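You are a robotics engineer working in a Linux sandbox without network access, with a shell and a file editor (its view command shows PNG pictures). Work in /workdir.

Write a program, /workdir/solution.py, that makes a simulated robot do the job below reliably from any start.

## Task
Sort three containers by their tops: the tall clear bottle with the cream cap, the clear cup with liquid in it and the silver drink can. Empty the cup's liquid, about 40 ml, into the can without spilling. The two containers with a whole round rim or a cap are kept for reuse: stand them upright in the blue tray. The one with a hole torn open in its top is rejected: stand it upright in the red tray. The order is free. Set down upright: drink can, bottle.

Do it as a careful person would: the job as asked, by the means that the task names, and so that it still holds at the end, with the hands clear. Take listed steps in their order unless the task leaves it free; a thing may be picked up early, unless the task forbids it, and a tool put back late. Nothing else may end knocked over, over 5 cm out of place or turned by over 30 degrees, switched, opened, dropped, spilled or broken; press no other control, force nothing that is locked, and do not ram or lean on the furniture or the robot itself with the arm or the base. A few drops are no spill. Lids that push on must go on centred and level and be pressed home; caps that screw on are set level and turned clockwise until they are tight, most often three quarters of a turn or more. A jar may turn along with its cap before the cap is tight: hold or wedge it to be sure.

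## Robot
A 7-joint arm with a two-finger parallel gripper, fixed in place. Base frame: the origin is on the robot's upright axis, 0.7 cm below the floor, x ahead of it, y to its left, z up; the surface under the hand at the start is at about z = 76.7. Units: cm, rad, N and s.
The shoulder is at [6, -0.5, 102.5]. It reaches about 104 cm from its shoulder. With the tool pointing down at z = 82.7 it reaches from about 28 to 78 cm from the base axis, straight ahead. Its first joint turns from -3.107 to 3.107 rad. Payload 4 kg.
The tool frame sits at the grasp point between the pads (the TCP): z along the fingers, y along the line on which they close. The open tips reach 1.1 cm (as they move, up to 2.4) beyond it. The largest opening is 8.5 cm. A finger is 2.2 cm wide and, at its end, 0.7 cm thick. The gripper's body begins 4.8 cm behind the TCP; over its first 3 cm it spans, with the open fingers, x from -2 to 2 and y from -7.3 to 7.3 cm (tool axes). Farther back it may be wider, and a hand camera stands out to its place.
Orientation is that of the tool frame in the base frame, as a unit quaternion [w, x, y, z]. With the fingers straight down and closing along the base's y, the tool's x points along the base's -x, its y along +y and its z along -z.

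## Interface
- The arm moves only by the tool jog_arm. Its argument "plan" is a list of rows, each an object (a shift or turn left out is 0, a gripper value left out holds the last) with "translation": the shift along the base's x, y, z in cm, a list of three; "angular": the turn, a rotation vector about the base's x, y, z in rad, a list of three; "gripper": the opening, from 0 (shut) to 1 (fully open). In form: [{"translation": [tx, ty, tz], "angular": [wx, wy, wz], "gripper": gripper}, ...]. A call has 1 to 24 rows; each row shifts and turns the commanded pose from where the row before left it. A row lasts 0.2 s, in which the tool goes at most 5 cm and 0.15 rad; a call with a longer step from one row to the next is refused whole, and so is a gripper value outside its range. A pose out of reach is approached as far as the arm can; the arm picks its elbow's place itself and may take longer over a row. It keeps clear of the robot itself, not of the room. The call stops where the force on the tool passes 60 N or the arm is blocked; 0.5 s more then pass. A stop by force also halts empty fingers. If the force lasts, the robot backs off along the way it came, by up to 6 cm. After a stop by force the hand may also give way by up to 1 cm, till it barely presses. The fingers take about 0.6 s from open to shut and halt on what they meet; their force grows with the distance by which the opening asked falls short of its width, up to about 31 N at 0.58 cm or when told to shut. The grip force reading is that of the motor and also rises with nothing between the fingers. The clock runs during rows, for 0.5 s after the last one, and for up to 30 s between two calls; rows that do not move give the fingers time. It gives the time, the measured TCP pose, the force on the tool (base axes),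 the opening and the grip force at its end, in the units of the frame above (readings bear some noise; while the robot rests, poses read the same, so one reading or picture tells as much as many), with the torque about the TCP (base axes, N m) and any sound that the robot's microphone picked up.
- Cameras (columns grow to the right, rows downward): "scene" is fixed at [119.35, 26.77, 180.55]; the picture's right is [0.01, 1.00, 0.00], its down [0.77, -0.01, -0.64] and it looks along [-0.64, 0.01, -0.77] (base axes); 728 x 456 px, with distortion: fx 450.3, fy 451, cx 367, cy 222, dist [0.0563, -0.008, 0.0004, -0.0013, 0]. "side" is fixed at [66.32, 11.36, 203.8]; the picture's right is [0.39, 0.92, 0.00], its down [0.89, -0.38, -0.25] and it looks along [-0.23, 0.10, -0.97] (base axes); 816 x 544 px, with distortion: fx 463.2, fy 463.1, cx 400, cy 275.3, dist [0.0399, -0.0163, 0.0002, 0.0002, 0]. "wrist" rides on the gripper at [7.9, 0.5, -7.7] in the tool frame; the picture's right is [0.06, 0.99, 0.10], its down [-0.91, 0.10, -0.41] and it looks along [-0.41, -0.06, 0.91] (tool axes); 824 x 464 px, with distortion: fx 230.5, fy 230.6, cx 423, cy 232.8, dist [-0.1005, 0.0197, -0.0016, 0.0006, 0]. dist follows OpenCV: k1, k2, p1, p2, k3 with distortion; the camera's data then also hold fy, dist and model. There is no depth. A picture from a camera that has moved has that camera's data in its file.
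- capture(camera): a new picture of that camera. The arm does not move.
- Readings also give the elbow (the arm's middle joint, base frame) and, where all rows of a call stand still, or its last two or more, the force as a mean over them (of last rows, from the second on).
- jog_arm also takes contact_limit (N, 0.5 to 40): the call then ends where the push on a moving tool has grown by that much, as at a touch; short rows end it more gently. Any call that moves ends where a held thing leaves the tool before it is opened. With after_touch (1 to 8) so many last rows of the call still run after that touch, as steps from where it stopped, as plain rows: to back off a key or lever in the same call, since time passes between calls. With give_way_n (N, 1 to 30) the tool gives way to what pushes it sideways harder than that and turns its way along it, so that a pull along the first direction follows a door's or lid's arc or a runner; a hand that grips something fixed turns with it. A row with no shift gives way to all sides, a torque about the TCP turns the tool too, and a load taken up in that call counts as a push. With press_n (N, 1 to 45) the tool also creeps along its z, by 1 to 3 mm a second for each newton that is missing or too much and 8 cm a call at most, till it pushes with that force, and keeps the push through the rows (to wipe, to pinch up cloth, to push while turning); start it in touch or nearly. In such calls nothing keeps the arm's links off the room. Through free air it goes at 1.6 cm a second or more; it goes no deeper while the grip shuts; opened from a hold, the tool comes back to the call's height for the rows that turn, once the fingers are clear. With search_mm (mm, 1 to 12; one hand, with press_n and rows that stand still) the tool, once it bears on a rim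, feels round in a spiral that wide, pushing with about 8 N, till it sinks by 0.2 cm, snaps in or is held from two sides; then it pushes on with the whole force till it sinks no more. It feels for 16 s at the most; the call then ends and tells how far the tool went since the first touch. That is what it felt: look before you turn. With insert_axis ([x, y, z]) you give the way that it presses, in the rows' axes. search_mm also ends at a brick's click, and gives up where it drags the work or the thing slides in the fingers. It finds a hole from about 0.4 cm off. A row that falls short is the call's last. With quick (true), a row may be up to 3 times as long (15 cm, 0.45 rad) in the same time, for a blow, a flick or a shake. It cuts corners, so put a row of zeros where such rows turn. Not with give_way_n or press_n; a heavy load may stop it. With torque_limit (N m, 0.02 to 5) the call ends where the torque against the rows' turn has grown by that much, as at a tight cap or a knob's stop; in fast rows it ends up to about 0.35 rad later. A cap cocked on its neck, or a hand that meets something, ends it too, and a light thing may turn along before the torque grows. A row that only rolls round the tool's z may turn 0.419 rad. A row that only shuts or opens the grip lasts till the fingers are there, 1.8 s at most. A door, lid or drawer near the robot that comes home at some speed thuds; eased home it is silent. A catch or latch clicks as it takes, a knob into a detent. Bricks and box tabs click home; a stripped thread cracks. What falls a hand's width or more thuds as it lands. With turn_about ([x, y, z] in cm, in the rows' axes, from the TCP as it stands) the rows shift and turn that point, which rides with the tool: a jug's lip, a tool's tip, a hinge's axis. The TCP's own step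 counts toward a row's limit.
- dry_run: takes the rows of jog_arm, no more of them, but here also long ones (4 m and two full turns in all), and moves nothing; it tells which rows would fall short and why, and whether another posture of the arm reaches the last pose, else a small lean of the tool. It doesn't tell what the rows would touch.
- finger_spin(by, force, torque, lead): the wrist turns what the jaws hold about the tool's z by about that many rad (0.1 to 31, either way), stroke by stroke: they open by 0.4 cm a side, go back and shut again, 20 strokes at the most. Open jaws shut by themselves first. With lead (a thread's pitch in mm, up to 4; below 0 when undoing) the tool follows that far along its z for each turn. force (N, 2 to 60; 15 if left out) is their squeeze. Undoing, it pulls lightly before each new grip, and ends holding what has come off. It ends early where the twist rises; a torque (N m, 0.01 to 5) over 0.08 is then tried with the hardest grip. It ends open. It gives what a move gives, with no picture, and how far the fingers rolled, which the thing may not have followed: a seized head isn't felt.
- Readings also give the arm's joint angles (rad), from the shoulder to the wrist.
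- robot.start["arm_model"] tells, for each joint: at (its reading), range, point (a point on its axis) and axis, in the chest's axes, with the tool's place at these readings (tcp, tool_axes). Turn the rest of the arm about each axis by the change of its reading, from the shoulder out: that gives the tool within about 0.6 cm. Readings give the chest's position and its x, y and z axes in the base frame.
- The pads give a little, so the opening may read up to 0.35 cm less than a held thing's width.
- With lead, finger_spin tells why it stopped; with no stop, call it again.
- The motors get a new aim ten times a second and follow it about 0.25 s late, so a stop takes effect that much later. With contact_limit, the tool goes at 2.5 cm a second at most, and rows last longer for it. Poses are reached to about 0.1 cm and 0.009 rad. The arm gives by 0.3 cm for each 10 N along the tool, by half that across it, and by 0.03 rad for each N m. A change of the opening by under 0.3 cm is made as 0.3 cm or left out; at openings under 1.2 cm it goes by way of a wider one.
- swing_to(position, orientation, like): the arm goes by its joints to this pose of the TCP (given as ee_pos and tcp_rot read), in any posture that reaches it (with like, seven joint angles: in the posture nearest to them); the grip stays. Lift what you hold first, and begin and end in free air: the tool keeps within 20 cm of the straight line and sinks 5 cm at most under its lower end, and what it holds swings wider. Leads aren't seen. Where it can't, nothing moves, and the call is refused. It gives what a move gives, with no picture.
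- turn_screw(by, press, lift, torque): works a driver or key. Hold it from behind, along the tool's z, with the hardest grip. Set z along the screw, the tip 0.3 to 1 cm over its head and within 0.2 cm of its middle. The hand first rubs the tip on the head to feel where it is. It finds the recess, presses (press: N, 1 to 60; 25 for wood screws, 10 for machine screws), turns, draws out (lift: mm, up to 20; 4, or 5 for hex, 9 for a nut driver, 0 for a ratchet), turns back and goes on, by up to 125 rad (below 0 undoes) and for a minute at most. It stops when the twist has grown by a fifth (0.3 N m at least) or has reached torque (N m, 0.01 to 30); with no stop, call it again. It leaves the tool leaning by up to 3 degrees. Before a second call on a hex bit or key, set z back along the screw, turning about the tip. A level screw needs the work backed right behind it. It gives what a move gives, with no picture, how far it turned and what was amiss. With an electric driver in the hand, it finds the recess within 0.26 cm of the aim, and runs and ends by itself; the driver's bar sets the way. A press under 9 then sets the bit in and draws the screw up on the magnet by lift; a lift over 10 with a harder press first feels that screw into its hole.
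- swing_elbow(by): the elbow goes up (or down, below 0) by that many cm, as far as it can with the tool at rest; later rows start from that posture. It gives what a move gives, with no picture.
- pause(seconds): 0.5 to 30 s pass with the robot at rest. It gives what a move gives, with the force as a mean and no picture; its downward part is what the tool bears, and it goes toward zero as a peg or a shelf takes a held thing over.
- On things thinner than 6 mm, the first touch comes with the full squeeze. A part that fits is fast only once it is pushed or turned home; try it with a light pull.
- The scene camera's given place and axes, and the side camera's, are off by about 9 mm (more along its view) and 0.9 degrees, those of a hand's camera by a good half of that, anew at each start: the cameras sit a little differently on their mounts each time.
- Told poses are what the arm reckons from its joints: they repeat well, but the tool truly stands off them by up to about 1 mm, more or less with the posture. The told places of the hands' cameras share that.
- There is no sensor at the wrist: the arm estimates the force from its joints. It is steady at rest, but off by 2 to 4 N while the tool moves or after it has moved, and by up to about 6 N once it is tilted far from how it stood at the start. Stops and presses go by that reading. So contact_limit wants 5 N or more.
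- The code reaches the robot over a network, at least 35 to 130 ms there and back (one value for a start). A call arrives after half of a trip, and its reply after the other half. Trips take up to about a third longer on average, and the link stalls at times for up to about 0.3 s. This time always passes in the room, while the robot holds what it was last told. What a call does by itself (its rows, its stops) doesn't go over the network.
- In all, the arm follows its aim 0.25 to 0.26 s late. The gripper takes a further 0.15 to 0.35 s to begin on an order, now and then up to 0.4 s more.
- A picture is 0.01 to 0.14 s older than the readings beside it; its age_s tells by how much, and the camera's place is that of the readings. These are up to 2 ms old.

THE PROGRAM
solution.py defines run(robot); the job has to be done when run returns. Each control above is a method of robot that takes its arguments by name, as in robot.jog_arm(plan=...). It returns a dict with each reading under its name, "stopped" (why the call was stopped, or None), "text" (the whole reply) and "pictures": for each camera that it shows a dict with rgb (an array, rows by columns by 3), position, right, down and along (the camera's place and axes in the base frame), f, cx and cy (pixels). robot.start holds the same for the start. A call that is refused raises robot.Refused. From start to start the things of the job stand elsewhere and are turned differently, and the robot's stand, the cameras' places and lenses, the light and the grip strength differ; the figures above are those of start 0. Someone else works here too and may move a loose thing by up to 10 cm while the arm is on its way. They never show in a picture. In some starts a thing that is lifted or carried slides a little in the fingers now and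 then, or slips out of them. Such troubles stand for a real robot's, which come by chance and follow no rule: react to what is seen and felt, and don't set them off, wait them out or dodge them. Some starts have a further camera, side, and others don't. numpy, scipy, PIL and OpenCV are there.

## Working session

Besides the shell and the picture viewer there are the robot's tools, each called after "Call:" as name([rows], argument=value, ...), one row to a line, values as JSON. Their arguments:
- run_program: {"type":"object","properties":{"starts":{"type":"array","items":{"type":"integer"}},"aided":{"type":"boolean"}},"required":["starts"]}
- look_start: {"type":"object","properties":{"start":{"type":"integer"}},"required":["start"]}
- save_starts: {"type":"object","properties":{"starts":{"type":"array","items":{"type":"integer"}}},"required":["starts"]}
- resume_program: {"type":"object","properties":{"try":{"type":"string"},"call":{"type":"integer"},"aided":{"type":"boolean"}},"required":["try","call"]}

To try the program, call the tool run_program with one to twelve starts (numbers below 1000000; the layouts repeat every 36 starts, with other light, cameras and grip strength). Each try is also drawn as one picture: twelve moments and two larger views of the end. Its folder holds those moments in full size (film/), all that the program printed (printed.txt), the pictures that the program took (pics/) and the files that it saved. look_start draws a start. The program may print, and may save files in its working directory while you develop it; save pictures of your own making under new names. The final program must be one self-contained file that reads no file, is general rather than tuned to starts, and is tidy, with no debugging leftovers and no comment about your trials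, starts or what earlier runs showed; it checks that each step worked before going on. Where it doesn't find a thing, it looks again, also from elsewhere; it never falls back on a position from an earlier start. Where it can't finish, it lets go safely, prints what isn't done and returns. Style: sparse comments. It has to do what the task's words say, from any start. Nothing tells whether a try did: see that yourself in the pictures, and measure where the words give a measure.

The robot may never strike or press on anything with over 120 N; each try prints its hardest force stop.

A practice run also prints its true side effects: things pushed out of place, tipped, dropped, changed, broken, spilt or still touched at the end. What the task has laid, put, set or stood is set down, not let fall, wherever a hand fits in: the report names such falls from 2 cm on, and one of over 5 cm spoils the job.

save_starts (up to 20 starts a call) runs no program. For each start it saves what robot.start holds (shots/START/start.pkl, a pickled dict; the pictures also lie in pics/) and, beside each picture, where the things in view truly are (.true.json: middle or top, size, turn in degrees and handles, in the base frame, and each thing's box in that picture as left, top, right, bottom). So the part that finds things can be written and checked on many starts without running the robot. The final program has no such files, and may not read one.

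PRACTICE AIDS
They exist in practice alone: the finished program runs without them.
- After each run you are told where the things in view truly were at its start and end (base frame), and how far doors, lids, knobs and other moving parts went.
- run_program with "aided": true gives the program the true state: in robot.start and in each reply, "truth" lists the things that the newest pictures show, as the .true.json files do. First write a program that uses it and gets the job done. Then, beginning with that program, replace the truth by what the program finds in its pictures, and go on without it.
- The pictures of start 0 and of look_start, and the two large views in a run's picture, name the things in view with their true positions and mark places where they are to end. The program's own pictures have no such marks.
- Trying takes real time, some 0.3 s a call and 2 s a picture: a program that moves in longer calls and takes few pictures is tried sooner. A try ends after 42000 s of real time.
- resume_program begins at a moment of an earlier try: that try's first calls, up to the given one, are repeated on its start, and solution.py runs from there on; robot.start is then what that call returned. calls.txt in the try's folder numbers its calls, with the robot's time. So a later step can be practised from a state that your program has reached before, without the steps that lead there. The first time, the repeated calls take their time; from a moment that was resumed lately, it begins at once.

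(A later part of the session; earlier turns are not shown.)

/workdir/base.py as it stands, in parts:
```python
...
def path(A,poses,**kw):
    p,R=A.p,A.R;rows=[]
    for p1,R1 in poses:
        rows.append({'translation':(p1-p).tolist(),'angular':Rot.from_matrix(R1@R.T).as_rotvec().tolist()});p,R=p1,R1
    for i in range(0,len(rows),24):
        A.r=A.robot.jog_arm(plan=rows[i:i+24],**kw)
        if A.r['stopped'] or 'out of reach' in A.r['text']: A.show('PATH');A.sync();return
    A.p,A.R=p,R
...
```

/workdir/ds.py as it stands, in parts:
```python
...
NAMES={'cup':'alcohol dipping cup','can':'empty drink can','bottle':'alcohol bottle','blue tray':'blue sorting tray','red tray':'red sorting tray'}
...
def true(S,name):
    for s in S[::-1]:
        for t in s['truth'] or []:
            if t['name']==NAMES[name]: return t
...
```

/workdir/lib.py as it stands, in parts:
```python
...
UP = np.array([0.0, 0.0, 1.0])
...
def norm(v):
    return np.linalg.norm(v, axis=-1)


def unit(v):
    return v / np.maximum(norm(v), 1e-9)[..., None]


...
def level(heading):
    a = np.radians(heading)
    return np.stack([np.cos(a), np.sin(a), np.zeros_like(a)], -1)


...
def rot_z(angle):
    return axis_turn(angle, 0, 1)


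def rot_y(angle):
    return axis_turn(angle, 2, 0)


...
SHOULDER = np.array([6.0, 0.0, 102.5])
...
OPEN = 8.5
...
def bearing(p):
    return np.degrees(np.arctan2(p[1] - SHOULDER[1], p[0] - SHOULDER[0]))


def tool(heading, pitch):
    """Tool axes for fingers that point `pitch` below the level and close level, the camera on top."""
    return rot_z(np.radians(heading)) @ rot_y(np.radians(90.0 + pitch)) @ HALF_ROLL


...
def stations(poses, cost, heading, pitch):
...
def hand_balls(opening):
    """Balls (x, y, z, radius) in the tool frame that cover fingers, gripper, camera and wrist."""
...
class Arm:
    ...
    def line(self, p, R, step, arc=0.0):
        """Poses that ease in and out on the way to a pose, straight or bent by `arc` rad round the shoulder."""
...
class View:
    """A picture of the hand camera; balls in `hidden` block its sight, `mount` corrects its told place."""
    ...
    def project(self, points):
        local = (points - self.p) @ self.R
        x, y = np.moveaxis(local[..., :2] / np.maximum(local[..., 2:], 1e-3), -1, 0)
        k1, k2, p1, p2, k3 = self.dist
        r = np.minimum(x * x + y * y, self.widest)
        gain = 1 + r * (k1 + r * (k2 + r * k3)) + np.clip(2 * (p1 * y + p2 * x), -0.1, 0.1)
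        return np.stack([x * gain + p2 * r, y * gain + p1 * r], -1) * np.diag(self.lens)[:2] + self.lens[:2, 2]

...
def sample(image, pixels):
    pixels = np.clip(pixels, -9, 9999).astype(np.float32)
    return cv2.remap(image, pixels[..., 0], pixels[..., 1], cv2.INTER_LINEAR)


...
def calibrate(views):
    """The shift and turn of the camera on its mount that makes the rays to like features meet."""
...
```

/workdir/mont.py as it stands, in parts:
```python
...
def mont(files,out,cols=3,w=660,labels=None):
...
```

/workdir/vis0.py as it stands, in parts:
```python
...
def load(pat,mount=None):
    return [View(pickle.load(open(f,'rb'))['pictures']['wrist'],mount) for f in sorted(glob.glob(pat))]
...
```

```bash
cd /workdir && awk '$2>525 && $2<600' runs/047_start711807/calls.txt | tr '\n' ';'; echo; ls runs/047_start711807/film; cat mont.py; for f in 328 333 337 350 358 361 365 369 373; do python3 -c "
import json;d=json.load(open('runs/047_start711807/pics/${f}_wrist.json'));print('$f',{k:d[k] for k in d if k in('position','t','time','age_s')})"; done
```

```text
286 526.4 s jog_arm;287 529.5 s jog_arm;288 530.6 s pause;289 530.8 s capture;290 534.8 s swing_to;291 538.7 s swing_to;292 538.8 s dry_run;293 540.0 s pause;294 540.1 s capture;295 545.5 s jog_arm;296 546.6 s pause;297 546.7 s capture;298 549.7 s jog_arm;299 551.9 s jog_arm;300 553.5 s jog_arm;301 555.4 s jog_arm;302 557.8 s jog_arm;303 558.9 s pause;304 560.0 s pause;305 562.0 s jog_arm;306 563.6 s jog_arm;307 565.1 s swing_to;308 565.2 s dry_run;309 566.3 s pause;310 566.4 s capture;311 567.5 s jog_arm;312 568.6 s jog_arm;313 570.1 s jog_arm;314 573.1 s swing_to;315 573.2 s dry_run;316 574.4 s pause;317 574.5 s capture;318 577.0 s jog_arm;319 578.1 s pause;320 578.3 s capture;321 579.8 s jog_arm;322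 581.2 s jog_arm;323 582.4 s pause;324 582.5 s capture;325 585.8 s swing_to;326 588.8 s swing_to;327 590.0 s pause;328 590.1 s capture;329 592.7 s swing_to;330 595.5 s swing_to;331 596.7 s pause;332 596.9 s capture;
00_0s.png
01_30s.png
02_70s.png
03_101s.png
04_158s.png
05_227s.png
06_322s.png
07_398s.png
08_545s.png
09_678s.png
10_886s.png
11_966s.png
import cv2,numpy as np,sys
def mont(files,out,cols=3,w=660,labels=None):
    ims=[]
    for i,f in enumerate(files):
        im=cv2.imread(f) if isinstance(f,str) else f
        im=cv2.resize(im,(w,int(im.shape[0]*w/im.shape[1])),interpolation=cv2.INTER_AREA if im.shape[1]>w else cv2.INTER_CUBIC)
        cv2.putText(im,str(labels[i]) if labels else (f if isinstance(f,str) else str(i)),(3,14),0,0.5,(0,255,255),1)
        ims.append(im)
    h=max(i.shape[0] for i in ims)
    ims=[np.pad(i,((0,h-i.shape[0]),(0,0),(0,0))) for i in ims]
    while len(ims)%cols: ims.append(np.zeros_like(ims[0]))
    cv2.imwrite(out,np.vstack([np.hstack(ims[i:i+cols]) for i in range(0,len(ims),cols)]))
if __name__=='__main__':
    mont(sys.argv[4:],sys.argv[1],int(sys.argv[2]),int(sys.argv[3]))
328 {'position': [32.47, 59.85, 113.32], 'age_s': 0.046}
333 {'position': [84.75, 22.92, 120.94], 'age_s': 0.042}
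337 {'position': [84.73, 22.96, 109.35], 'age_s': 0.045}
350 {'position': [84.75, 22.88, 120.89], 'age_s': 0.015}
358 {'position': [81.53, 13.2, 116.82], 'age_s': 0.031}
361 {'position': [74.75, 22.99, 116.81], 'age_s': 0.045}
365 {'position': [74.77, 23.03, 119.77], 'age_s': 0.024}
369 {'position': [17.0, -40.76, 125.37], 'age_s': 0.038}
373 {'position': [30.81, -35.97, 111.71], 'age_s': 0.024}
```

```bash
cd /workdir && cat src/dev.py mk.sh src/exp_head.py src/exp7.py sub.py; ls; ls runs | cut -c1-3 | uniq -c | tr '\n' ' '
```

```text
import pickle as _pk, time as _tm
_N={'alcohol dipping cup':'cup','empty drink can':'can','alcohol bottle':'bottle','blue sorting tray':'blue','red sorting tray':'red'}
class _Spy:
    def __init__(s,robot):
        s._r=robot;s.start=robot.start;s.Refused=robot.Refused;s.tag='';s.n=0;s.last=robot.start;s.f=open('log.txt','w');s.seen={};s.shots=[]
        s.shots.append(dict(n=0,tag='start',pic=robot.start['pictures'].get('wrist'),truth=robot.start.get('truth'),state=s.state()))
    def state(s): return {k:s.last[k] for k in('t','ee_pos','tcp_rot','grip_width','joint angles')}
    def log(s,*a): print('   #',*a,file=s.f,flush=True)
    def __getattr__(s,name):
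        fn=getattr(s._r,name)
        def call(**kw):
            s.n+=1
            try:r=fn(**kw)
            except s.Refused as e: s.log('REFUSED',name,e);raise
            if 'ee_pos' in r:
                s.last=r
                extra=[l for l in r['text'].split('\n') if not l.startswith(('t:','ee_pos','tcp_rot','force','mean force','torque','grip_','joint','elbow','chest'))]
                if name!='pause' or kw.get('seconds',0)>1 or extra or r['stopped']: print(s.n,name,r['t'],r['ee_pos'],'F',r['force'],'g',r['grip_width'],r['grip_force'],'q',np.round(r['joint angles'],2).tolist(),('STOP '+r['stopped']) if r['stopped'] else '',('NOTE %s'%extra) if extra else '',file=s.f,flush=True)
            elif name=='dry_run':
                if 'short' in r['text']: s.log('DRY',r['text'])
            elif name=='capture':
                s.shots.append(dict(n=s.n,tag=s.tag,pic=list(r['pictures'].values())[0],truth=r.get('truth'),state=s.state()))
                ch=[]
                for t in r.get('truth') or []:
                    if t['name'] in _N:
                        v=(t['centre'],t['tilt'])
                        if s.seen.get(t['name'])!=v: ch.append(f"{_N[t['name']]} {t['centre']} tilt {t['tilt']} rel {np.round(np.array(t['centre'])-s.last['ee_pos'],1).tolist()}")
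                        s.seen[t['name']]=v
                print(s.n,'capture',s.tag,*ch,file=s.f,flush=True)
            return r
        return call

import sys as _sys, traceback as _tb
def _f(x):
    if isinstance(x,np.ndarray): return np.round(x,2).tolist() if x.size<8 else '..'
    if isinstance(x,(Thing,Tray)): return x.name+str(_f(x.top))+(' h%.0f'%x.heading if isinstance(x,Tray) else '')
    if isinstance(x,Station): return 'station turn %d pitch %d cost %.2f q%s'%(wrap(x.heading-bearing(x.poses[-1][0])),x.pitch,x.cost,_f(x.joints[0]))
    if isinstance(x,(list,tuple)): return [_f(y) for y in x if not isinstance(y,(View,Job))][:4]
    if isinstance(x,(float,np.floating)): return round(float(x),2)
    return x if not isinstance(x,View) else ''
def _trace(owner,name,args=True,when=None):
    fn=owner[name] if isinstance(owner,dict) else getattr(owner,name)
    def w(*a,**k):
        r=fn(*a,**k)
        if when is None or when(_sys._getframe(1).f_code.co_name): SPY.log(name,_f([x for x in a if isinstance(x,(Thing,Tray))]) if args else '','->',_f(r))
        return r
    owner.__setitem__(name,w) if isinstance(owner,dict) else setattr(owner,name,w)
for _n in('sightings','spot_thing','find_seat','find_hole','find_tray'): _trace(globals(),_n)
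_trace(globals(),'best_place',when=lambda c:c in('spot_thing','pour'))
for _n in('enter','touch_down','inspect','pinch'): _trace(Job,_n)
_look=Job.look
def _lk(s):
    f=_sys._getframe(1);o=f.f_locals.get('thing') or f.f_locals.get('item')
    SPY.tag=f.f_code.co_name+(' '+o.name if o else '');v=_look(s);SPY.shots[-1].update(hidden=v.hidden,mount=v.mount);return v
Job.look=_lk
_lg=Job.let_go
def _lg2(s): SPY.log('TROUBLE',_tb.format_exc()[-700:]);_lg(s)
Job.let_go=_lg2
_sv=Job.survey
def _sv2(s): _sv(s);SPY.log('SURVEY',_f(s.things),_f(s.trays),_f(s.bench),_f(s.mount[:3]),_f(np.degrees(s.mount[3:])))
Job.survey=_sv2
_run=run
def run(robot):
    global SPY
    SPY=_Spy(robot);t=_tm.process_time()
    try:_run(SPY)
    finally:
        SPY.log('cpu',_tm.process_time()-t)
        _pk.dump(SPY.shots,open('shots.pkl','wb'))
cat src/p0_head.py src/p1_kin.py src/p2_vis.py src/p2b_find.py src/p3_job.py > lib.py
if [ "$1" = final ]; then cp lib.py solution.py; else cat lib.py src/dev.py > solution.py; fi


def setup(robot):
    job=Job(robot)
    N={'alcohol dipping cup':job.cup,'empty drink can':job.can,'alcohol bottle':job.bottle,'blue sorting tray':job.trays[0],'red sorting tray':job.trays[1]}
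    job.arm.move(job.arm.p+np.array([-5,0,10]))
    for c in robot.start['pictures']:
      for t in robot.capture(camera=c)['truth']:
        o=N.get(t['name'])
        if o is not None:
            o.top=np.r_[t['centre'][:2],t['foot_top_z'][0]+o.height]
            if isinstance(o,Tray): o.heading=t['yaw']+90;job.bench=t['foot_top_z'][0]
    def tr(name='empty drink can'):
        for t in robot.capture(camera='wrist')['truth']:
            if t['name']==name: return t
    def rd():
        a=job.arm.reading
        return f"{a['grip_width']}/{a['grip_force']}"+('S' if a['stopped'] else '')
    F=open('exp.txt','w')
    def out(*a,**k): print(*a,file=F,flush=True,**k)
    return job,job.arm,tr,rd,out
def run(robot):
    job,arm,tr,rd,out=setup(robot)
    b=job.bottle;z=b.top[2]-0.1;b.width=3.2;b.pitches=(35,);rng=np.random.default_rng(1)
    def rel():
        for t in robot.capture(camera='wrist')['truth']:
            if t['name']=='alcohol bottle': return '%.1f/t%d'%(t['centre'][2]+9.65-arm.reading['ee_pos'][2]-b.seat[2],t['tilt'])
    b.seat=(0,0,1.4);st=job.enter(job.drops(b,b.top))
    for k in range(36):
        b.seat,close=[((0,0,1.4),2.55),((0.3,0,2.0),2.55),((0,0,1.4),2.95)][k%3]
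        t=tr('alcohol bottle')
        if t is None or t['tilt']>5: out('tipped');break
        b.top=np.r_[t['centre'][:2]+rng.normal(0,.07,2),z]
        p,R=b.grasp(st.heading+rng.uniform(-8,8),st.pitch);arm.move(np.r_[p[:2],z+1],R);ok=arm.move(p,step=1,contact_limit=10)
        arm.grip(3.7,close);out('\n',k%3,arm.reading['force'][2],rd(),end=' ')
        for to,step in((p+2*UP,.5),(p+6*UP,1.5)):
            arm.move(to,step=step);out(rd(),end=' ')
            if arm.squeeze<2: out('LOST',rel(),end='');break
        else: out(rel(),end='');arm.move(p-.5*UP,step=.4,contact_limit=6)
        arm.grip(b.width+.6,OPEN)
    job.rise()
def sub(p,*pairs):
    s=open(p).read()
    for old,new in pairs:
        assert s.count(old)==1,old
        s=s.replace(old,new)
    open(p,'w').write(s)
base.py
cmp.py
crop.py
cs.py
ds.py
final_v36.py
final_v45.py
g0.py
g1.py
hd.npy
hd.py
k0.py
lg.sh
lib.py
lib_old.py
lst.py
memtest.py
mk.sh
mont.py
mv.py
o3
params.json
pics
pl.py
plantest.py
pourx.py
pt2.py
runs
shots
solution.py
src
src_bak20
src_bak34
src_bak35
src_bak36
src_body
st.py
start0
sub.py
t1.py
t2.py
t3.py
t4.py
tmp.py
tmp_a.png
v
v_can2.png
vis0.py
      1 003       1 004       1 005       1 006       4 007       4 008      12 009       4 010       4 011       4 012       4 013       1 014       1 015       1 016       1 017       3 018       6 019      12 020      10 021      10 022       2 023       2 024       2 025       4 026       4 027       2 028       4 029       6 030       4 031       8 032       6 033       4 034      10 035      10 036       2 037       1 038       1 039       1 040       3 041       1 042       2 043       2 044      10 045       1 046       6 047 
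```

```bash
cd /workdir && P=runs/047_start711807/pics; python3 mont.py tmp_b.png 2 700 $P/333_wrist.png $P/337_wrist.png $P/350_wrist.png $P/358_wrist.png
```

```text
(no output)
```

View /workdir/tmp_b.png

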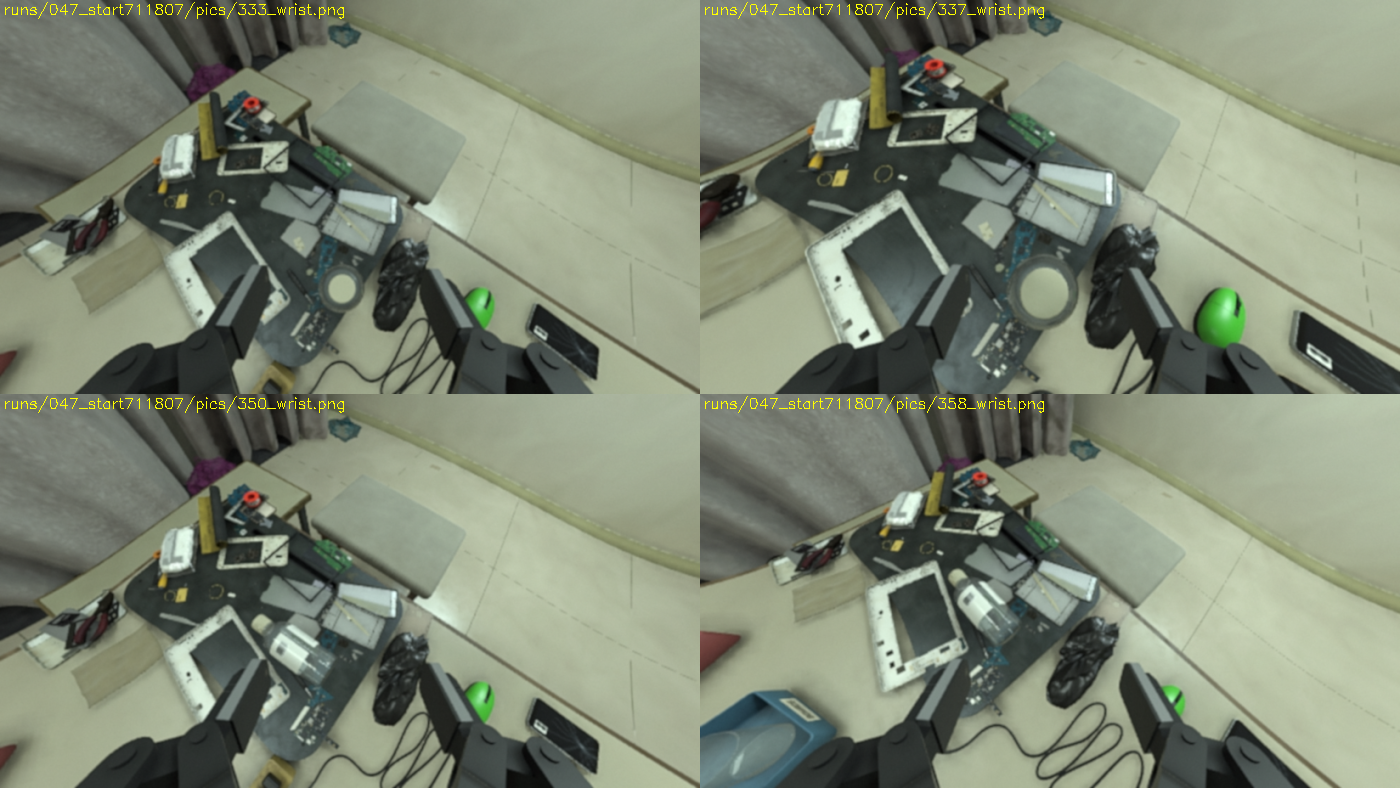

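```bash
cd /workdir && grep -l "slipped" runs/*/printed.txt | while read f; do echo $f $(grep -c slipped $f) $(grep slipped $f | head -1); done; ls runs | sed 's/.*start//' | sort -u | wc -l; cat ds.py | head -40; ls shots | wc -l; ls shots/0 shots/0/pics; ls runs/035_start*/ | head -12; df -h /workdir | tail -1
```

```text
runs/036_start738496/printed.txt 2 Trouble: the bottle slipped out of the fingers.
runs/047_start711807/printed.txt 1 Trouble: the bottle slipped out of the fingers.
70
import pickle,glob,numpy as np,cv2
from mont import mont
np.set_printoptions(precision=2,suppress=True,linewidth=170)
NAMES={'cup':'alcohol dipping cup','can':'empty drink can','bottle':'alcohol bottle','blue tray':'blue sorting tray','red tray':'red sorting tray'}
def shots(d): return pickle.load(open(d+'/shots.pkl','rb'))
def dirs(p='009'): return sorted([f[:-10] for f in glob.glob(f'runs/{p}*/shots.pkl')],key=lambda d:(d[:8],int(d.split('start')[1])))
def tagged(S,*tags): return [s for s in S if s['tag'] in tags]
def bgr(s): return np.ascontiguousarray(s['pic']['rgb'][...,::-1])
def true(S,name):
    for s in S[::-1]:
        for t in s['truth'] or []:
            if t['name']==NAMES[name]: return t
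def top(S,o):
    t=true(S,o.name)
    return None if t is None else np.r_[t['centre'][:2],t['foot_top_z'][0]+o.height]
import os,time
from lib import *
def pose(s):
    w,x,y,z=s['state']['tcp_rot'];return np.array(s['state']['ee_pos']),Rotation.from_quat([x,y,z,w]).as_matrix()
def view(s,mount=np.zeros(6)):
    p,R=pose(s);b=hand_balls(s['state']['grip_width']);b=b[b[:,2]>-8]
    return View(s['pic'],np.c_[p+b[:,:3]@R.T,b[:,3]+0.25],mount)
def mount_of(d,S):
    f=d+'/mount.npy'
    if not os.path.exists(f): np.save(f,calibrate([view(s) for s in S[1:16]]))
    return np.load(f)


BLUE,RED=Tray("blue tray",(-1,.5,.5)),Tray("red tray",(1,-1,0))
CUP=Thing("cup",BLUE,((0,3.47),(5.85,2.75),(4.25,2.97)),3.5,6.0,(-.45,0,2.1),6.8,(48, 40, 56))
CAN=Thing("can",RED,((0,2.6),),2.9,14.5,(.4,0,2.9),5.4,(58, 35, 45, 72, 88))
BOT=Thing("bottle",BLUE,((0,1.61),),3.4,18.1,(0,0,1.4),3.2,(45, 15, 25, 35, 55, 70))
def r(x): return 'None' if x is None else ' '.join('%5.2f'%v for v in np.ravel(x))
def df(a,b): return r(None if a is None else a-b)
40
shots/0:
pics
start.pkl

shots/0/pics:
000_scene.json
000_scene.png
000_scene.true.json
000_side.json
000_side.png
000_side.true.json
000_wrist.json
000_wrist.png
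000_wrist.true.json
runs/035_start135/:
calls.txt
film
film.png
log.txt
pics
printed.txt
shots.pkl
solution.py

runs/035_start17/:
calls.txt
/dev/vda        252G  9.1G   73G  12% /
```

```bash
cd /workdir && cat plantest.py | head -40; cat cs.py | head -30; python3 - <<'E'
import json,glob
f=sorted(glob.glob('shots/0/pics/*.true.json'));print(f)
for x in f:
  d=json.load(open(x))
  for t in (d if isinstance(d,list) else d.get('things',[])):
    if 'bottle' in t['name']: print(t)
E
```

```text
import json,pickle,time
from ds import *
class Fake:
    def __init__(s,st): s.start=st
for tw in(0,14,-14):
  o=[]
  for way,out,height,turn,pitch in SURVEY:
    R=tool(way+tw+turn,pitch);p=np.r_[(SHOULDER+out*level(way+tw))[:2],76+height]-R@CAMERA
    b=hand_balls(OPEN);o.append((round(float(min([s.cost for s in stations([(p,R)],0,0,0)],default=99)),1),int(((p+b[:,:3]@R.T)[:,2]-b[:,3]).min())))
  print(o)
for i in range(36):
    st=pickle.load(open(f'shots/{i}/start.pkl','rb'));J=Job(Fake(st))
    S=[dict(truth=json.load(open(f'shots/{i}/pics/000_{c}.true.json'))['things']) for c in st['pictures']]
    for o in J.things+J.trays: o.top=top(S,o)
    for o in J.trays: o.heading=true(S,o.name)['yaw']+90;J.bench=o.top[2]-4
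    J.hole=1.27*level(true(S,'can')['yaw']-90)
    q=np.array([0,0,0,1.7,0,1,0.]);out=[];t=time.time()
    def d(s): return f"({wrap(s.heading-bearing(s.poses[-1][0])):.0f},{s.pitch},{s.cost:.1f}{'' if s.joints[0][5]>0 else '-'})"
    for th in J.things:
        S=[J.drops(th,th.top)]+([J.pours()] if th is J.cup else [])+[J.places(th)]
        out.append(th.name+('' if J.outlooks(th) else ' NOLOOK'));laden=False
        while S:
            r=rank(q,S,laden)
            if not r: out.append('NONE %s'%[len(x) for x in S]);break
            s=r[0];out.append(d(s));q=s.joints[0];laden=True;S=[[x for x in y if x.pitch==s.pitch] for y in S[1:]]
        else:
            J.held,J.pitch=th,s.pitch
            if not rank(q,[J.outlooks(th.tray)],True): out.append('NOTRAYLOOK')
            J.held=J.pitch=None
            th.top=s.poses[-1][0]+rot_z(np.radians(s.heading))@th.seat
            if not J.outlooks(th): out.append('NOCHECK')
    print(i,*out,round(time.time()-t,1))
import sys,glob,re,os
for d in sorted(glob.glob('runs/'+sys.argv[1]+'*')):
    L=open(d+'/log.txt').read().split('\n');P=[];out=[];on=False
    for l in L:
        m=re.search(r' g ([\d.]+) ([\d.]+)',l)
        if '# pinch' in l: P.append(float(l.split('-> ')[1]));out=[];on=True;t0=t
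        if m: t=float(l.split()[2])
        if 'capture stand can' in l: on=False
        if not on: continue
        if m and float(m[1])<5.8: out.append(m[2]+('L' if 'left the tool' in l else 'T' if 'STOP' in l else ''))
        if 'touch_down' in l: out.append('td'+l.split('-> ')[1]+' %ds'%(t-t0))
        if 'find_seat' in l: out.append('seat'+l.split('-> ')[1].replace(' ',''))
    k=(len(P)-1)//9*9
    print(d[9:],'free',max(P[:k-9],default=0),'|',*['%.1f'%x for x in P[k-9:k]],'|',*['%.1f'%x for x in P[k:]],'|',*out,open(d+'/printed.txt').read().strip().replace('\n',' ')[:200])
['shots/0/pics/000_scene.true.json', 'shots/0/pics/000_side.true.json', 'shots/0/pics/000_wrist.true.json']
{'name': 'alcohol bottle', 'centre': [86.7, 24.3, 86.3], 'size': [6.7, 6.7, 16.8], 'yaw': -157.0, 'tilt': 0, 'foot_top_z': [77.9, 94.7], 'box': [331, 371, 366, 423]}
{'name': 'alcohol bottle', 'centre': [86.7, 24.3, 86.3], 'size': [6.7, 6.7, 16.8], 'yaw': -157.0, 'tilt': 0, 'foot_top_z': [77.9, 94.7], 'box': [471, 433, 507, 470]}
{'name': 'alcohol bottle', 'centre': [86.7, 24.3, 86.3], 'size': [6.7, 6.7, 16.8], 'yaw': -157.0, 'tilt': 0, 'foot_top_z': [77.9, 94.7]}
```

```bash
cd /workdir && cat > ly0.py <<'E'
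import json,pickle
from ds import *
rows=[]
for i in range(36):
    T={t['name']:t for c in('scene','wrist','side') if os.path.exists(f'shots/{i}/pics/000_{c}.true.json') for t in json.load(open(f'shots/{i}/pics/000_{c}.true.json'))['things']}
    def pb(n):
        c=np.array(T[NAMES[n]]['centre']);return '%s %3.0f@%4.0f'%(n[:4],norm((c-SHOULDER)[:2]),bearing(c))
    print(i,*[pb(n) for n in NAMES],round(T[NAMES['bottle']]['foot_top_z'][0]-T[NAMES['blue tray']]['foot_top_z'][0],1),T[NAMES['bottle']]['size'])
for n,t in T.items(): print(n,t['centre'],t['size'],t['foot_top_z'])
E
python3 ly0.py
```

```text
0 cup  33@  -8 can  27@  26 bott  84@  17 blue  51@  48 red   74@  70 1.2 [6.7, 6.7, 16.8]
1 cup  30@ -21 can  27@  22 bott  78@  13 blue  44@  41 red   66@  71 1.2 [6.7, 6.7, 16.8]
2 cup  32@ -25 can  31@  14 bott  80@   6 blue  38@  34 red   56@  51 1.2 [6.7, 6.7, 16.8]
3 cup  36@   2 can  38@  15 bott  79@  11 blue  46@  40 red   55@  67 1.2 [6.7, 6.7, 16.8]
4 cup  35@ -11 can  30@  26 bott  82@  13 blue  50@  36 red   65@  61 1.2 [6.7, 6.7, 16.8]
5 cup  35@ -10 can  30@  19 bott  82@  13 blue  49@  38 red   65@  69 1.2 [6.7, 6.7, 16.8]
6 cup  36@  12 can  38@  30 bott  81@  15 blue  57@  47 red   76@  67 1.2 [6.7, 6.7, 16.8]
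7 cup  35@ -33 can  21@  -2 bott  79@  10 blue  50@  52 red   72@  68 1.2 [6.7, 6.7, 16.8]
8 cup  27@ -19 can  30@  -1 bott  83@  10 blue  38@  37 red   55@  61 1.2 [6.7, 6.7, 16.8]
9 cup  35@   3 can  33@  17 bott  83@  14 blue  43@  37 red   61@  64 1.2 [6.7, 6.7, 16.8]
10 cup  19@  14 can  33@  16 bott  79@  13 blue  37@  54 red   67@  67 1.2 [6.7, 6.7, 16.8]
11 cup  38@  12 can  30@  33 bott  85@  18 blue  54@  43 red   66@  70 1.2 [6.7, 6.7, 16.8]
12 cup  31@ -18 can  31@  12 bott  80@  14 blue  36@  42 red   59@  61 1.2 [6.7, 6.7, 16.8]
13 cup  23@ -94 can  34@ -85 bott  81@ -79 blue  35@ -51 red   59@ -23 1.2 [6.7, 6.7, 16.8]
14 cup  29@  15 can  42@  28 bott  82@  16 blue  50@  49 red   76@  68 1.2 [6.7, 6.7, 16.8]
15 cup  39@  -6 can  25@  35 bott  82@  16 blue  48@  46 red   63@  68 1.2 [6.7, 6.7, 16.8]
16 cup  30@ -12 can  31@  13 bott  77@  12 blue  40@  41 red   69@  69 1.2 [6.7, 6.7, 16.8]
17 cup  36@ -11 can  23@  11 bott  81@   1 blue  47@  24 red   54@  55 1.2 [6.7, 6.7, 16.8]
18 cup  28@ -17 can  24@  24 bott  81@   9 blue  45@  40 red   62@  64 1.2 [6.7, 6.7, 16.8]
19 cup  36@ -11 can  35@  15 bott  82@  13 blue  41@  50 red   59@  64 1.2 [6.7, 6.7, 16.8]
20 cup  30@ -23 can  25@   3 bott  82@  11 blue  35@  36 red   66@  64 1.2 [6.7, 6.7, 16.8]
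21 cup  27@ -27 can  38@  -9 bott  80@  -1 blue  48@  26 red   61@  54 1.2 [6.7, 6.7, 16.8]
22 cup  26@ -12 can  38@   3 bott  82@  18 blue  30@  38 red   72@  68 1.2 [6.7, 6.7, 16.8]
23 cup  42@   1 can  34@  15 bott  86@  11 blue  45@  46 red   69@  62 1.2 [6.7, 6.7, 16.8]
24 cup  25@ -98 can  36@ -87 bott  84@ -84 blue  41@ -49 red   64@ -37 1.2 [6.7, 6.7, 16.8]
25 cup  35@ -66 can  37@ -42 bott  86@ -38 blue  43@ -14 red   65@  15 1.2 [6.7, 6.7, 16.8]
26 cup  40@  15 can  28@  35 bott  84@  14 blue  54@  40 red   70@  64 1.2 [6.7, 6.7, 16.8]
27 cup  30@ -18 can  39@  -9 bott  84@   6 blue  54@  36 red   73@  61 1.2 [6.7, 6.7, 16.8]
28 cup  38@   4 can  41@  23 bott  87@  19 blue  55@  54 red   77@  69 1.2 [6.7, 6.7, 16.8]
29 cup  40@  -7 can  25@  11 bott  85@  16 blue  51@  50 red   66@  67 1.2 [6.7, 6.7, 16.8]
30 cup  31@  10 can  30@  25 bott  86@  19 blue  60@  58 red   81@  71 1.2 [6.7, 6.7, 16.8]
31 cup  40@  -4 can  35@  11 bott  83@  14 blue  44@  48 red   67@  65 1.2 [6.7, 6.7, 16.8]
32 cup  33@ -71 can  41@ -43 bott  86@ -44 blue  52@ -23 red   62@   5 1.2 [6.7, 6.7, 16.8]
33 cup  22@  -1 can  35@  10 bott  80@  18 blue  39@  54 red   72@  74 1.2 [6.7, 6.7, 16.8]
34 cup  26@ -11 can  26@  28 bott  82@  19 blue  58@  54 red   75@  72 1.2 [6.7, 6.7, 16.8]
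35 cup  28@  -1 can  20@  15 bott  79@  10 blue  47@  45 red   71@  62 1.2 [6.7, 6.7, 16.8]
alcohol dipping cup [33.9, -0.5, 78.4] [7.0, 6.8, 6.0] [75.3, 81.4]
empty drink can [25.8, 5.3, 82.6] [5.8, 5.7, 14.6] [75.3, 89.9]
blue sorting tray [39.1, 33.6, 77.3] [14.5, 21.0, 4.0] [75.3, 79.3]
red sorting tray [39.1, 62.9, 77.3] [14.5, 21.0, 4.0] [75.3, 79.3]
alcohol bottle [83.8, 13.3, 84.9] [6.7, 6.7, 16.8] [76.5, 93.3]
```

```bash
cd /workdir && cat > ly1.py <<'E'
from ds import *
bench=76
B=hand_balls(OPEN)
for r0 in(78,82,87):
  print('r0',r0)
  for fall in range(0,181,20):
    c=level(fall);top=np.r_[(SHOULDER+r0*level(0))[:2],bench+4.55]+20.5*c
    L=rot_z(np.radians(fall))@rot_y(np.pi/2);out=[]
    for depth in(1.4,8,12):
      best={}
      for pitch,lean in product(range(-65,66,10),range(-40,41,10)):
        R=L@tool(lean,pitch);p=top-depth*c
        if ((p+B[:,:3]@R.T)[:,2]-B[:,3]).min()<bench+1.6: continue
        S=stations([(p+z*UP,R) for z in(14,7,0)],0,lean,pitch)
        if S:
            k=pitch>=15;cst=min(s.cost for s in S)
            if k not in best or cst<best[k][0]: best[k]=(round(cst,1),pitch,lean)
      out.append('d%s R%s F%s'%(depth,best.get(True),best.get(False)))
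    print('  ',fall,*[o.replace('np.float64','') for o in out],sep=' | ')
E
python3 ly1.py; grep -A14 "approach bottle" runs/035_start17/log.txt | grep -v "^   #" | cut -c1-110 | tail -22; python3 - <<'E'
import json
for c in('scene','side'):
  print([(t['name'],t['size'][2]) for t in json.load(open(f'/workdir/shots/0/pics/000_{c}.true.json'))['things']])
E
```

```text
r0 78
   | 0 | d1.4 RNone F((0.7), -65, -10) | d8 RNone F((0.4), -65, 10) | d12 RNone F((0.2), -65, -10)
   | 20 | d1.4 RNone F((0.5), -65, -10) | d8 RNone F((0.2), -65, 10) | d12 RNone F((0.2), -45, 10)
   | 40 | d1.4 RNone F((0.5), -65, -10) | d8 RNone F((0.2), -65, 0) | d12 RNone F((0.1), -65, 10)
   | 60 | d1.4 RNone FNone | d8 RNone F((0.4), -65, -10) | d12 RNone F((0.2), -55, -10)
   | 80 | d1.4 RNone FNone | d8 RNone FNone | d12 RNone FNone
   | 100 | d1.4 RNone FNone | d8 RNone FNone | d12 RNone FNone
   | 120 | d1.4 R((0.1), 25, -10) F((0.2), 5, -10) | d8 R((0.1), 35, -10) F((0.5), 5, -10) | d12 R((0.1), 35, -10) F((1.2), 5, -10)
   | 140 | d1.4 R((0.1), 25, 10) F((0.2), 5, 0) | d8 R((0.1), 25, 10) F((0.2), 5, -10) | d12 R((0.1), 35, 0) F((0.4), 5, -10)
   | 160 | d1.4 R((0.2), 25, 10) F((0.2), 5, 10) | d8 R((0.1), 25, 10) F((0.3), 5, 0) | d12 R((0.1), 25, 10) F((0.5), 5, -10)
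   | 180 | d1.4 R((0.4), 15, 10) F((0.4), 5, 10) | d8 R((0.3), 15, -10) F((0.3), 5, -10) | d12 R((0.3), 25, 10) F((0.9), 5, -10)
r0 82
   | 0 | d1.4 RNone FNone | d8 RNone F((0.5), -65, 10) | d12 RNone F((0.4), -65, 10)
   | 20 | d1.4 RNone FNone | d8 RNone F((0.3), -65, 0) | d12 RNone F((0.2), -65, 0)
   | 40 | d1.4 RNone FNone | d8 RNone F((0.3), -65, -10) | d12 RNone F((0.2), -55, -10)
   | 60 | d1.4 RNone FNone | d8 RNone FNone | d12 RNone FNone
   | 80 | d1.4 RNone FNone | d8 RNone FNone | d12 RNone FNone
   | 100 | d1.4 RNone FNone | d8 RNone FNone | d12 RNone FNone
   | 120 | d1.4 R((0.1), 45, -10) F((1.5), 5, -10) | d8 R((0.2), 45, -10) FNone | d12 R((0.2), 45, -10) FNone
   | 140 | d1.4 R((0.1), 35, 0) F((0.2), 5, -10) | d8 R((0.1), 35, 0) F((0.7), 5, -10) | d12 R((0.1), 35, 0) FNone
   | 160 | d1.4 R((0.1), 25, 10) F((0.3), 5, 10) | d8 R((0.1), 25, 10) F((0.5), 5, -10) | d12 R((0.2), 35, 10) FNone
   | 180 | d1.4 R((0.3), 15, -10) F((0.3), 5, -10) | d8 R((0.3), 25, 10) F((0.9), 5, -10) | d12 R((0.2), 25, -10) FNone
r0 87
   | 0 | d1.4 RNone FNone | d8 RNone FNone | d12 RNone F((0.5), -65, 10)
   | 20 | d1.4 RNone FNone | d8 RNone FNone | d12 RNone F((0.3), -65, -10)
   | 40 | d1.4 RNone FNone | d8 RNone FNone | d12 RNone FNone
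   | 60 | d1.4 RNone FNone | d8 RNone FNone | d12 RNone FNone
   | 80 | d1.4 RNone FNone | d8 RNone FNone | d12 RNone FNone
   | 100 | d1.4 RNone FNone | d8 RNone FNone | d12 RNone FNone
   | 120 | d1.4 RNone FNone | d8 RNone FNone | d12 RNone FNone
   | 140 | d1.4 R((0.1), 35, 0) F((0.9), 5, -10) | d8 R((0.1), 35, -10) FNone | d12 R((0.1), 35, -10) FNone
   | 160 | d1.4 R((0.1), 25, 10) F((0.4), 5, -10) | d8 R((0.1), 35, 10) FNone | d12 R((0.1), 35, 0) FNone
   | 180 | d1.4 R((0.3), 25, 10) F((0.5), 5, 10) | d8 R((0.2), 25, -10) FNone | d12 R((0.2), 35, -10) FNone
290 capture approach bottle
291 jog_arm 525.8 [86.4, 1.1, 98.53] F [1.9, 1.3, 2.5] g 8.51 0.1 q [0.23, 0.87, 0.11, 1.0, 0.6, 0.73, -1.04] 
293 capture approach bottle
294 jog_arm 529.9 [86.35, 1.06, 93.73] F [2.4, 1.1, 2.1] g 8.51 0.1 q [0.26, 0.92, 0.16, 1.06, 0.63, 0.63, -1.
295 jog_arm 531.7 [86.35, 1.06, 93.74] F [2.5, 1.1, 2.1] g 3.75 0.1 q [0.26, 0.92, 0.16, 1.06, 0.63, 0.63, -1.
296 jog_arm 533.5 [86.35, 1.03, 93.84] F [2.0, 1.6, 3.1] g 3.16 73.6 q [0.25, 0.92, 0.15, 1.06, 0.62, 0.64, -1
297 jog_arm 535.2 [86.37, 1.04, 95.69] F [2.2, -0.3, -1.8] g 3.16 73.9 q [0.25, 0.9, 0.14, 1.04, 0.61, 0.67, -
298 jog_arm 538.0 [86.38, 1.02, 110.15] F [1.2, 1.1, -2.3] g 3.16 73.4 q [0.2, 0.82, 0.05, 0.71, 0.51, 1.02, -
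299 swing_to 541.1 [55.54, 31.0, 110.25] F [3.6, -0.4, 0.3] g 3.16 73.9 q [1.11, 0.48, 0.3, 1.34, 0.67, 1.18, 
300 swing_to 543.8 [28.25, 27.25, 110.17] F [2.4, 1.1, 0.6] g 3.16 73.7 q [1.83, 0.16, 0.37, 1.81, 0.69, 1.47,
303 capture place bottle bottle [28.3, 27.3, 101.8] tilt 1 rel [0.0, 0.0, -8.4]
304 jog_arm 548.6 [44.96, 20.37, 110.18] F [0.5, 0.7, -0.8] g 3.16 73.5 q [1.46, 0.13, 0.54, 1.85, 0.79, 1.1, 
305 jog_arm 554.2 [44.94, 20.44, 98.0] F [0.5, 0.8, 1.1] g 3.16 74.7 q [1.48, 0.34, 0.62, 2.09, 0.88, 0.75, -1
[('alcohol dipping cup', 6.0), ('empty drink can', 14.6), ('blue sorting tray', 4.0), ('red sorting tray', 4.0), ('alcohol bottle', 16.8)]
[('alcohol dipping cup', 6.0), ('empty drink can', 14.6), ('blue sorting tray', 4.0), ('red sorting tray', 4.0), ('alcohol bottle', 16.8)]
```

View /workdir/shots/0/pics/000_scene.png

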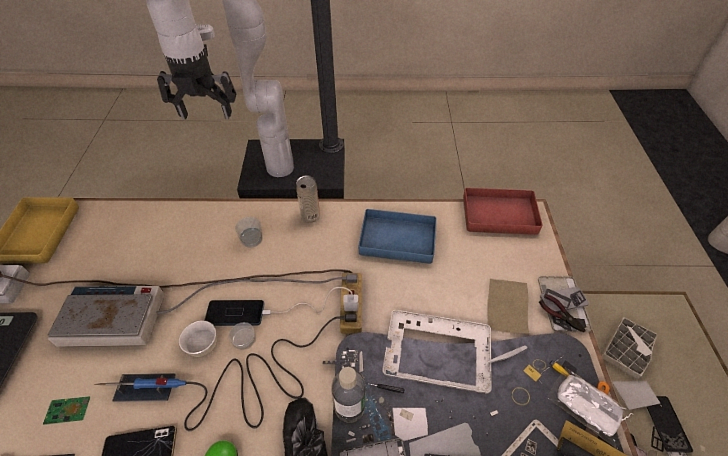

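```bash
cd /workdir && cat > ly2.py <<'E'
from ds import *
import json
def load(d):
    out={}
    for f in sorted(glob.glob(d+'/pics/*_wrist.png')):
        j=json.load(open(f[:-3]+'json'));j['rgb']=cv2.imread(f)[...,::-1]
        for k in('position','right','down','along'): j[k]=np.array(j[k])
        out[int(os.path.basename(f)[:3])]=j
    return out
def mk(j,mount=np.zeros(6)):
    return View(j,[],mount)
if __name__=='__main__':
    P=load('runs/047_start711807');print({k:v for k,v in P[350].items() if k!='rgb'})
    ims=[];lab=[]
    for n,j in P.items():
        if n<350: continue
        v=mk(j);c=np.array([83.9,33.3,79.7]);u=v.project(c[None,None])[0,0];d=norm(v.p-c)
        if 50<u[0]<770 and 50<u[1]<410 and d<62:
            ims.append(cv2.getRectSubPix(np.ascontiguousarray(j['rgb'][...,::-1]),(170,170),tuple(u)));lab.append('%d d%d'%(n,d))
    mont(ims[:12],'tmp_b.png',4,340,lab)
E
python3 ly2.py; ls runs/036_start738496; grep -n "bottle" runs/036_start738496/printed.txt
```

```text
{'position': array([ 84.75,  22.88, 120.89]), 'right': array([ 0.6 , -0.8 ,  0.06]), 'down': array([-0.72, -0.57, -0.39]), 'along': array([ 0.35,  0.19, -0.92]), 'f': 238.6, 'cx': 415.3, 'cy': 230.8, 'fy': 239.4, 'dist': [-0.1075, 0.0249, -0.0006, -0.0002, 0], 'model': 'radial', 'age_s': 0.015}
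calls.txt
film
film.png
pics
printed.txt
solution.py
1:Trouble: the bottle slipped out of the fingers.
2:Trouble: the bottle slipped out of the fingers.
3:Trouble: the bottle is no longer where it stood.
7:Trouble: the bottle was not found standing on the bench.
8:Trouble: the bottle was not found standing on the bench.
9:Trouble: the bottle was not found standing on the bench.
11:Not done: the bottle does not stand in the blue tray.
```

View /workdir/tmp_b.png

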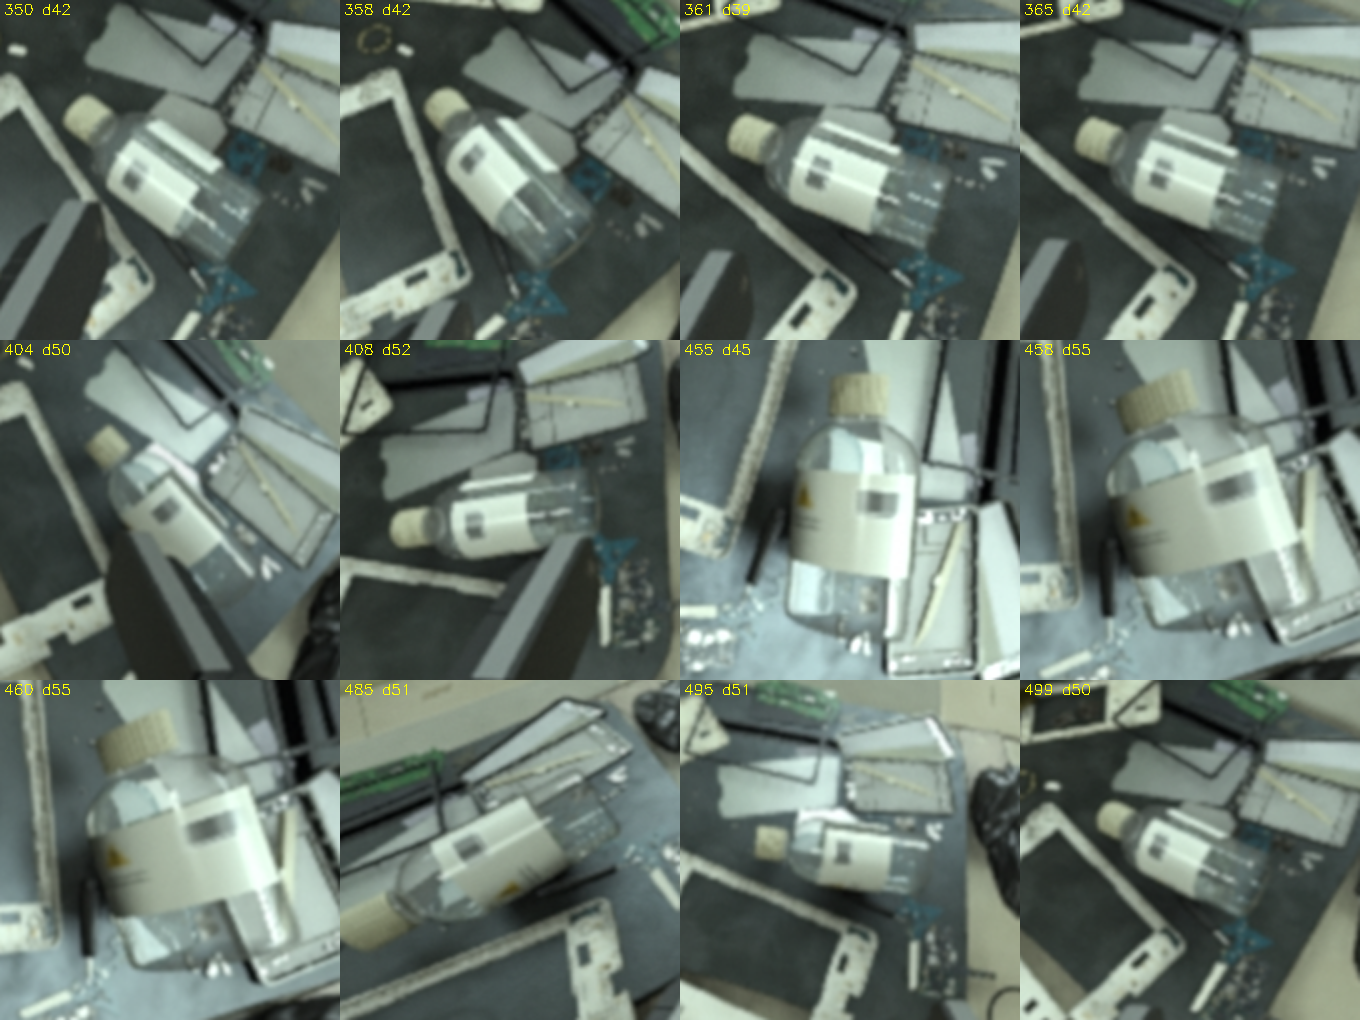

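View /workdir/runs/036_start738496/film.png

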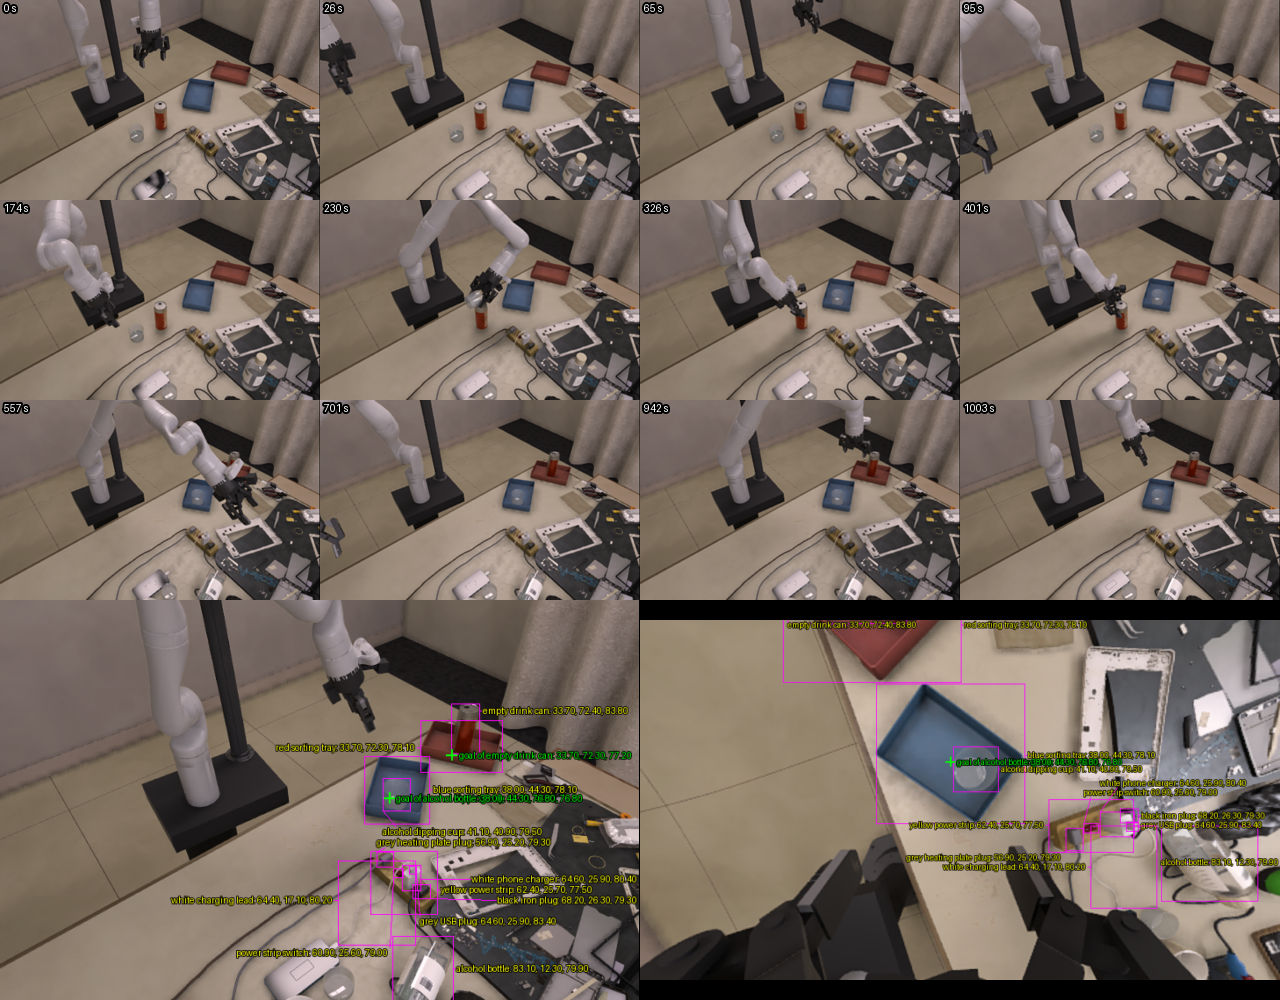

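```bash
cd /workdir && cp -r src src_bak45 && cat > ly3.py <<'E'
from ly2 import *
AX=np.column_stack([[0.06,0.99,0.10],[-0.91,0.10,-0.41],[-0.41,-0.06,0.91]])
def views_of(d):
    P=load(d);j=P[0]
    R0=tool(0,90);C=R0.T@np.column_stack([j['right'],j['down'],j['along']])
    V={}
    for n,j in P.items():
        R=Rotation.from_matrix(np.column_stack([j['right'],j['down'],j['along']])@C.T).as_matrix();p=j['position']-R@[7.9,.3,-7.7]
        b=hand_balls(OPEN);b=b[b[:,2]>-8]
        V[n]=View(j,np.c_[p+b[:,:3]@R.T,b[:,3]+0.5],np.zeros(6))
    f=d+'/mount.npy'
    if not os.path.exists(f): np.save(f,calibrate(list(V.values())[1:22]))
    m=np.load(f)
    return {n:replace(v,mount=m) for n,v in V.items()}
if __name__=='__main__':
    V=views_of('runs/047_start711807');ims=[]
    c=np.array([83.9,33.3,79.7])
    for n in(350,358,361,455,495,499):
        v=V[n];a=level(97.);m=unit(v.p-c-a*((v.p-c)@a));s=np.cross(a,m)
        d,r=np.meshgrid(np.arange(-2,20,1/30),np.arange(-5,5,1/30))
        im=sample(v.rgb,v.project(c+(9.65-d)[...,None]*a+r[...,None]*s))[...,::-1].copy()
        for k in range(0,19,2): cv2.line(im,((k+2)*30,0),((k+2)*30,12),(0,0,255));cv2.putText(im,str(k),((k+2)*30,25),0,.4,(0,0,255))
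        for y in(-3.35,0,3.35): im[int((y+5)*30),::6]=(0,0,255)
        ims.append(im)
    mont(ims,'tmp_b.png',2,660)
E
python3 ly3.py
```

```text
(no output)
```

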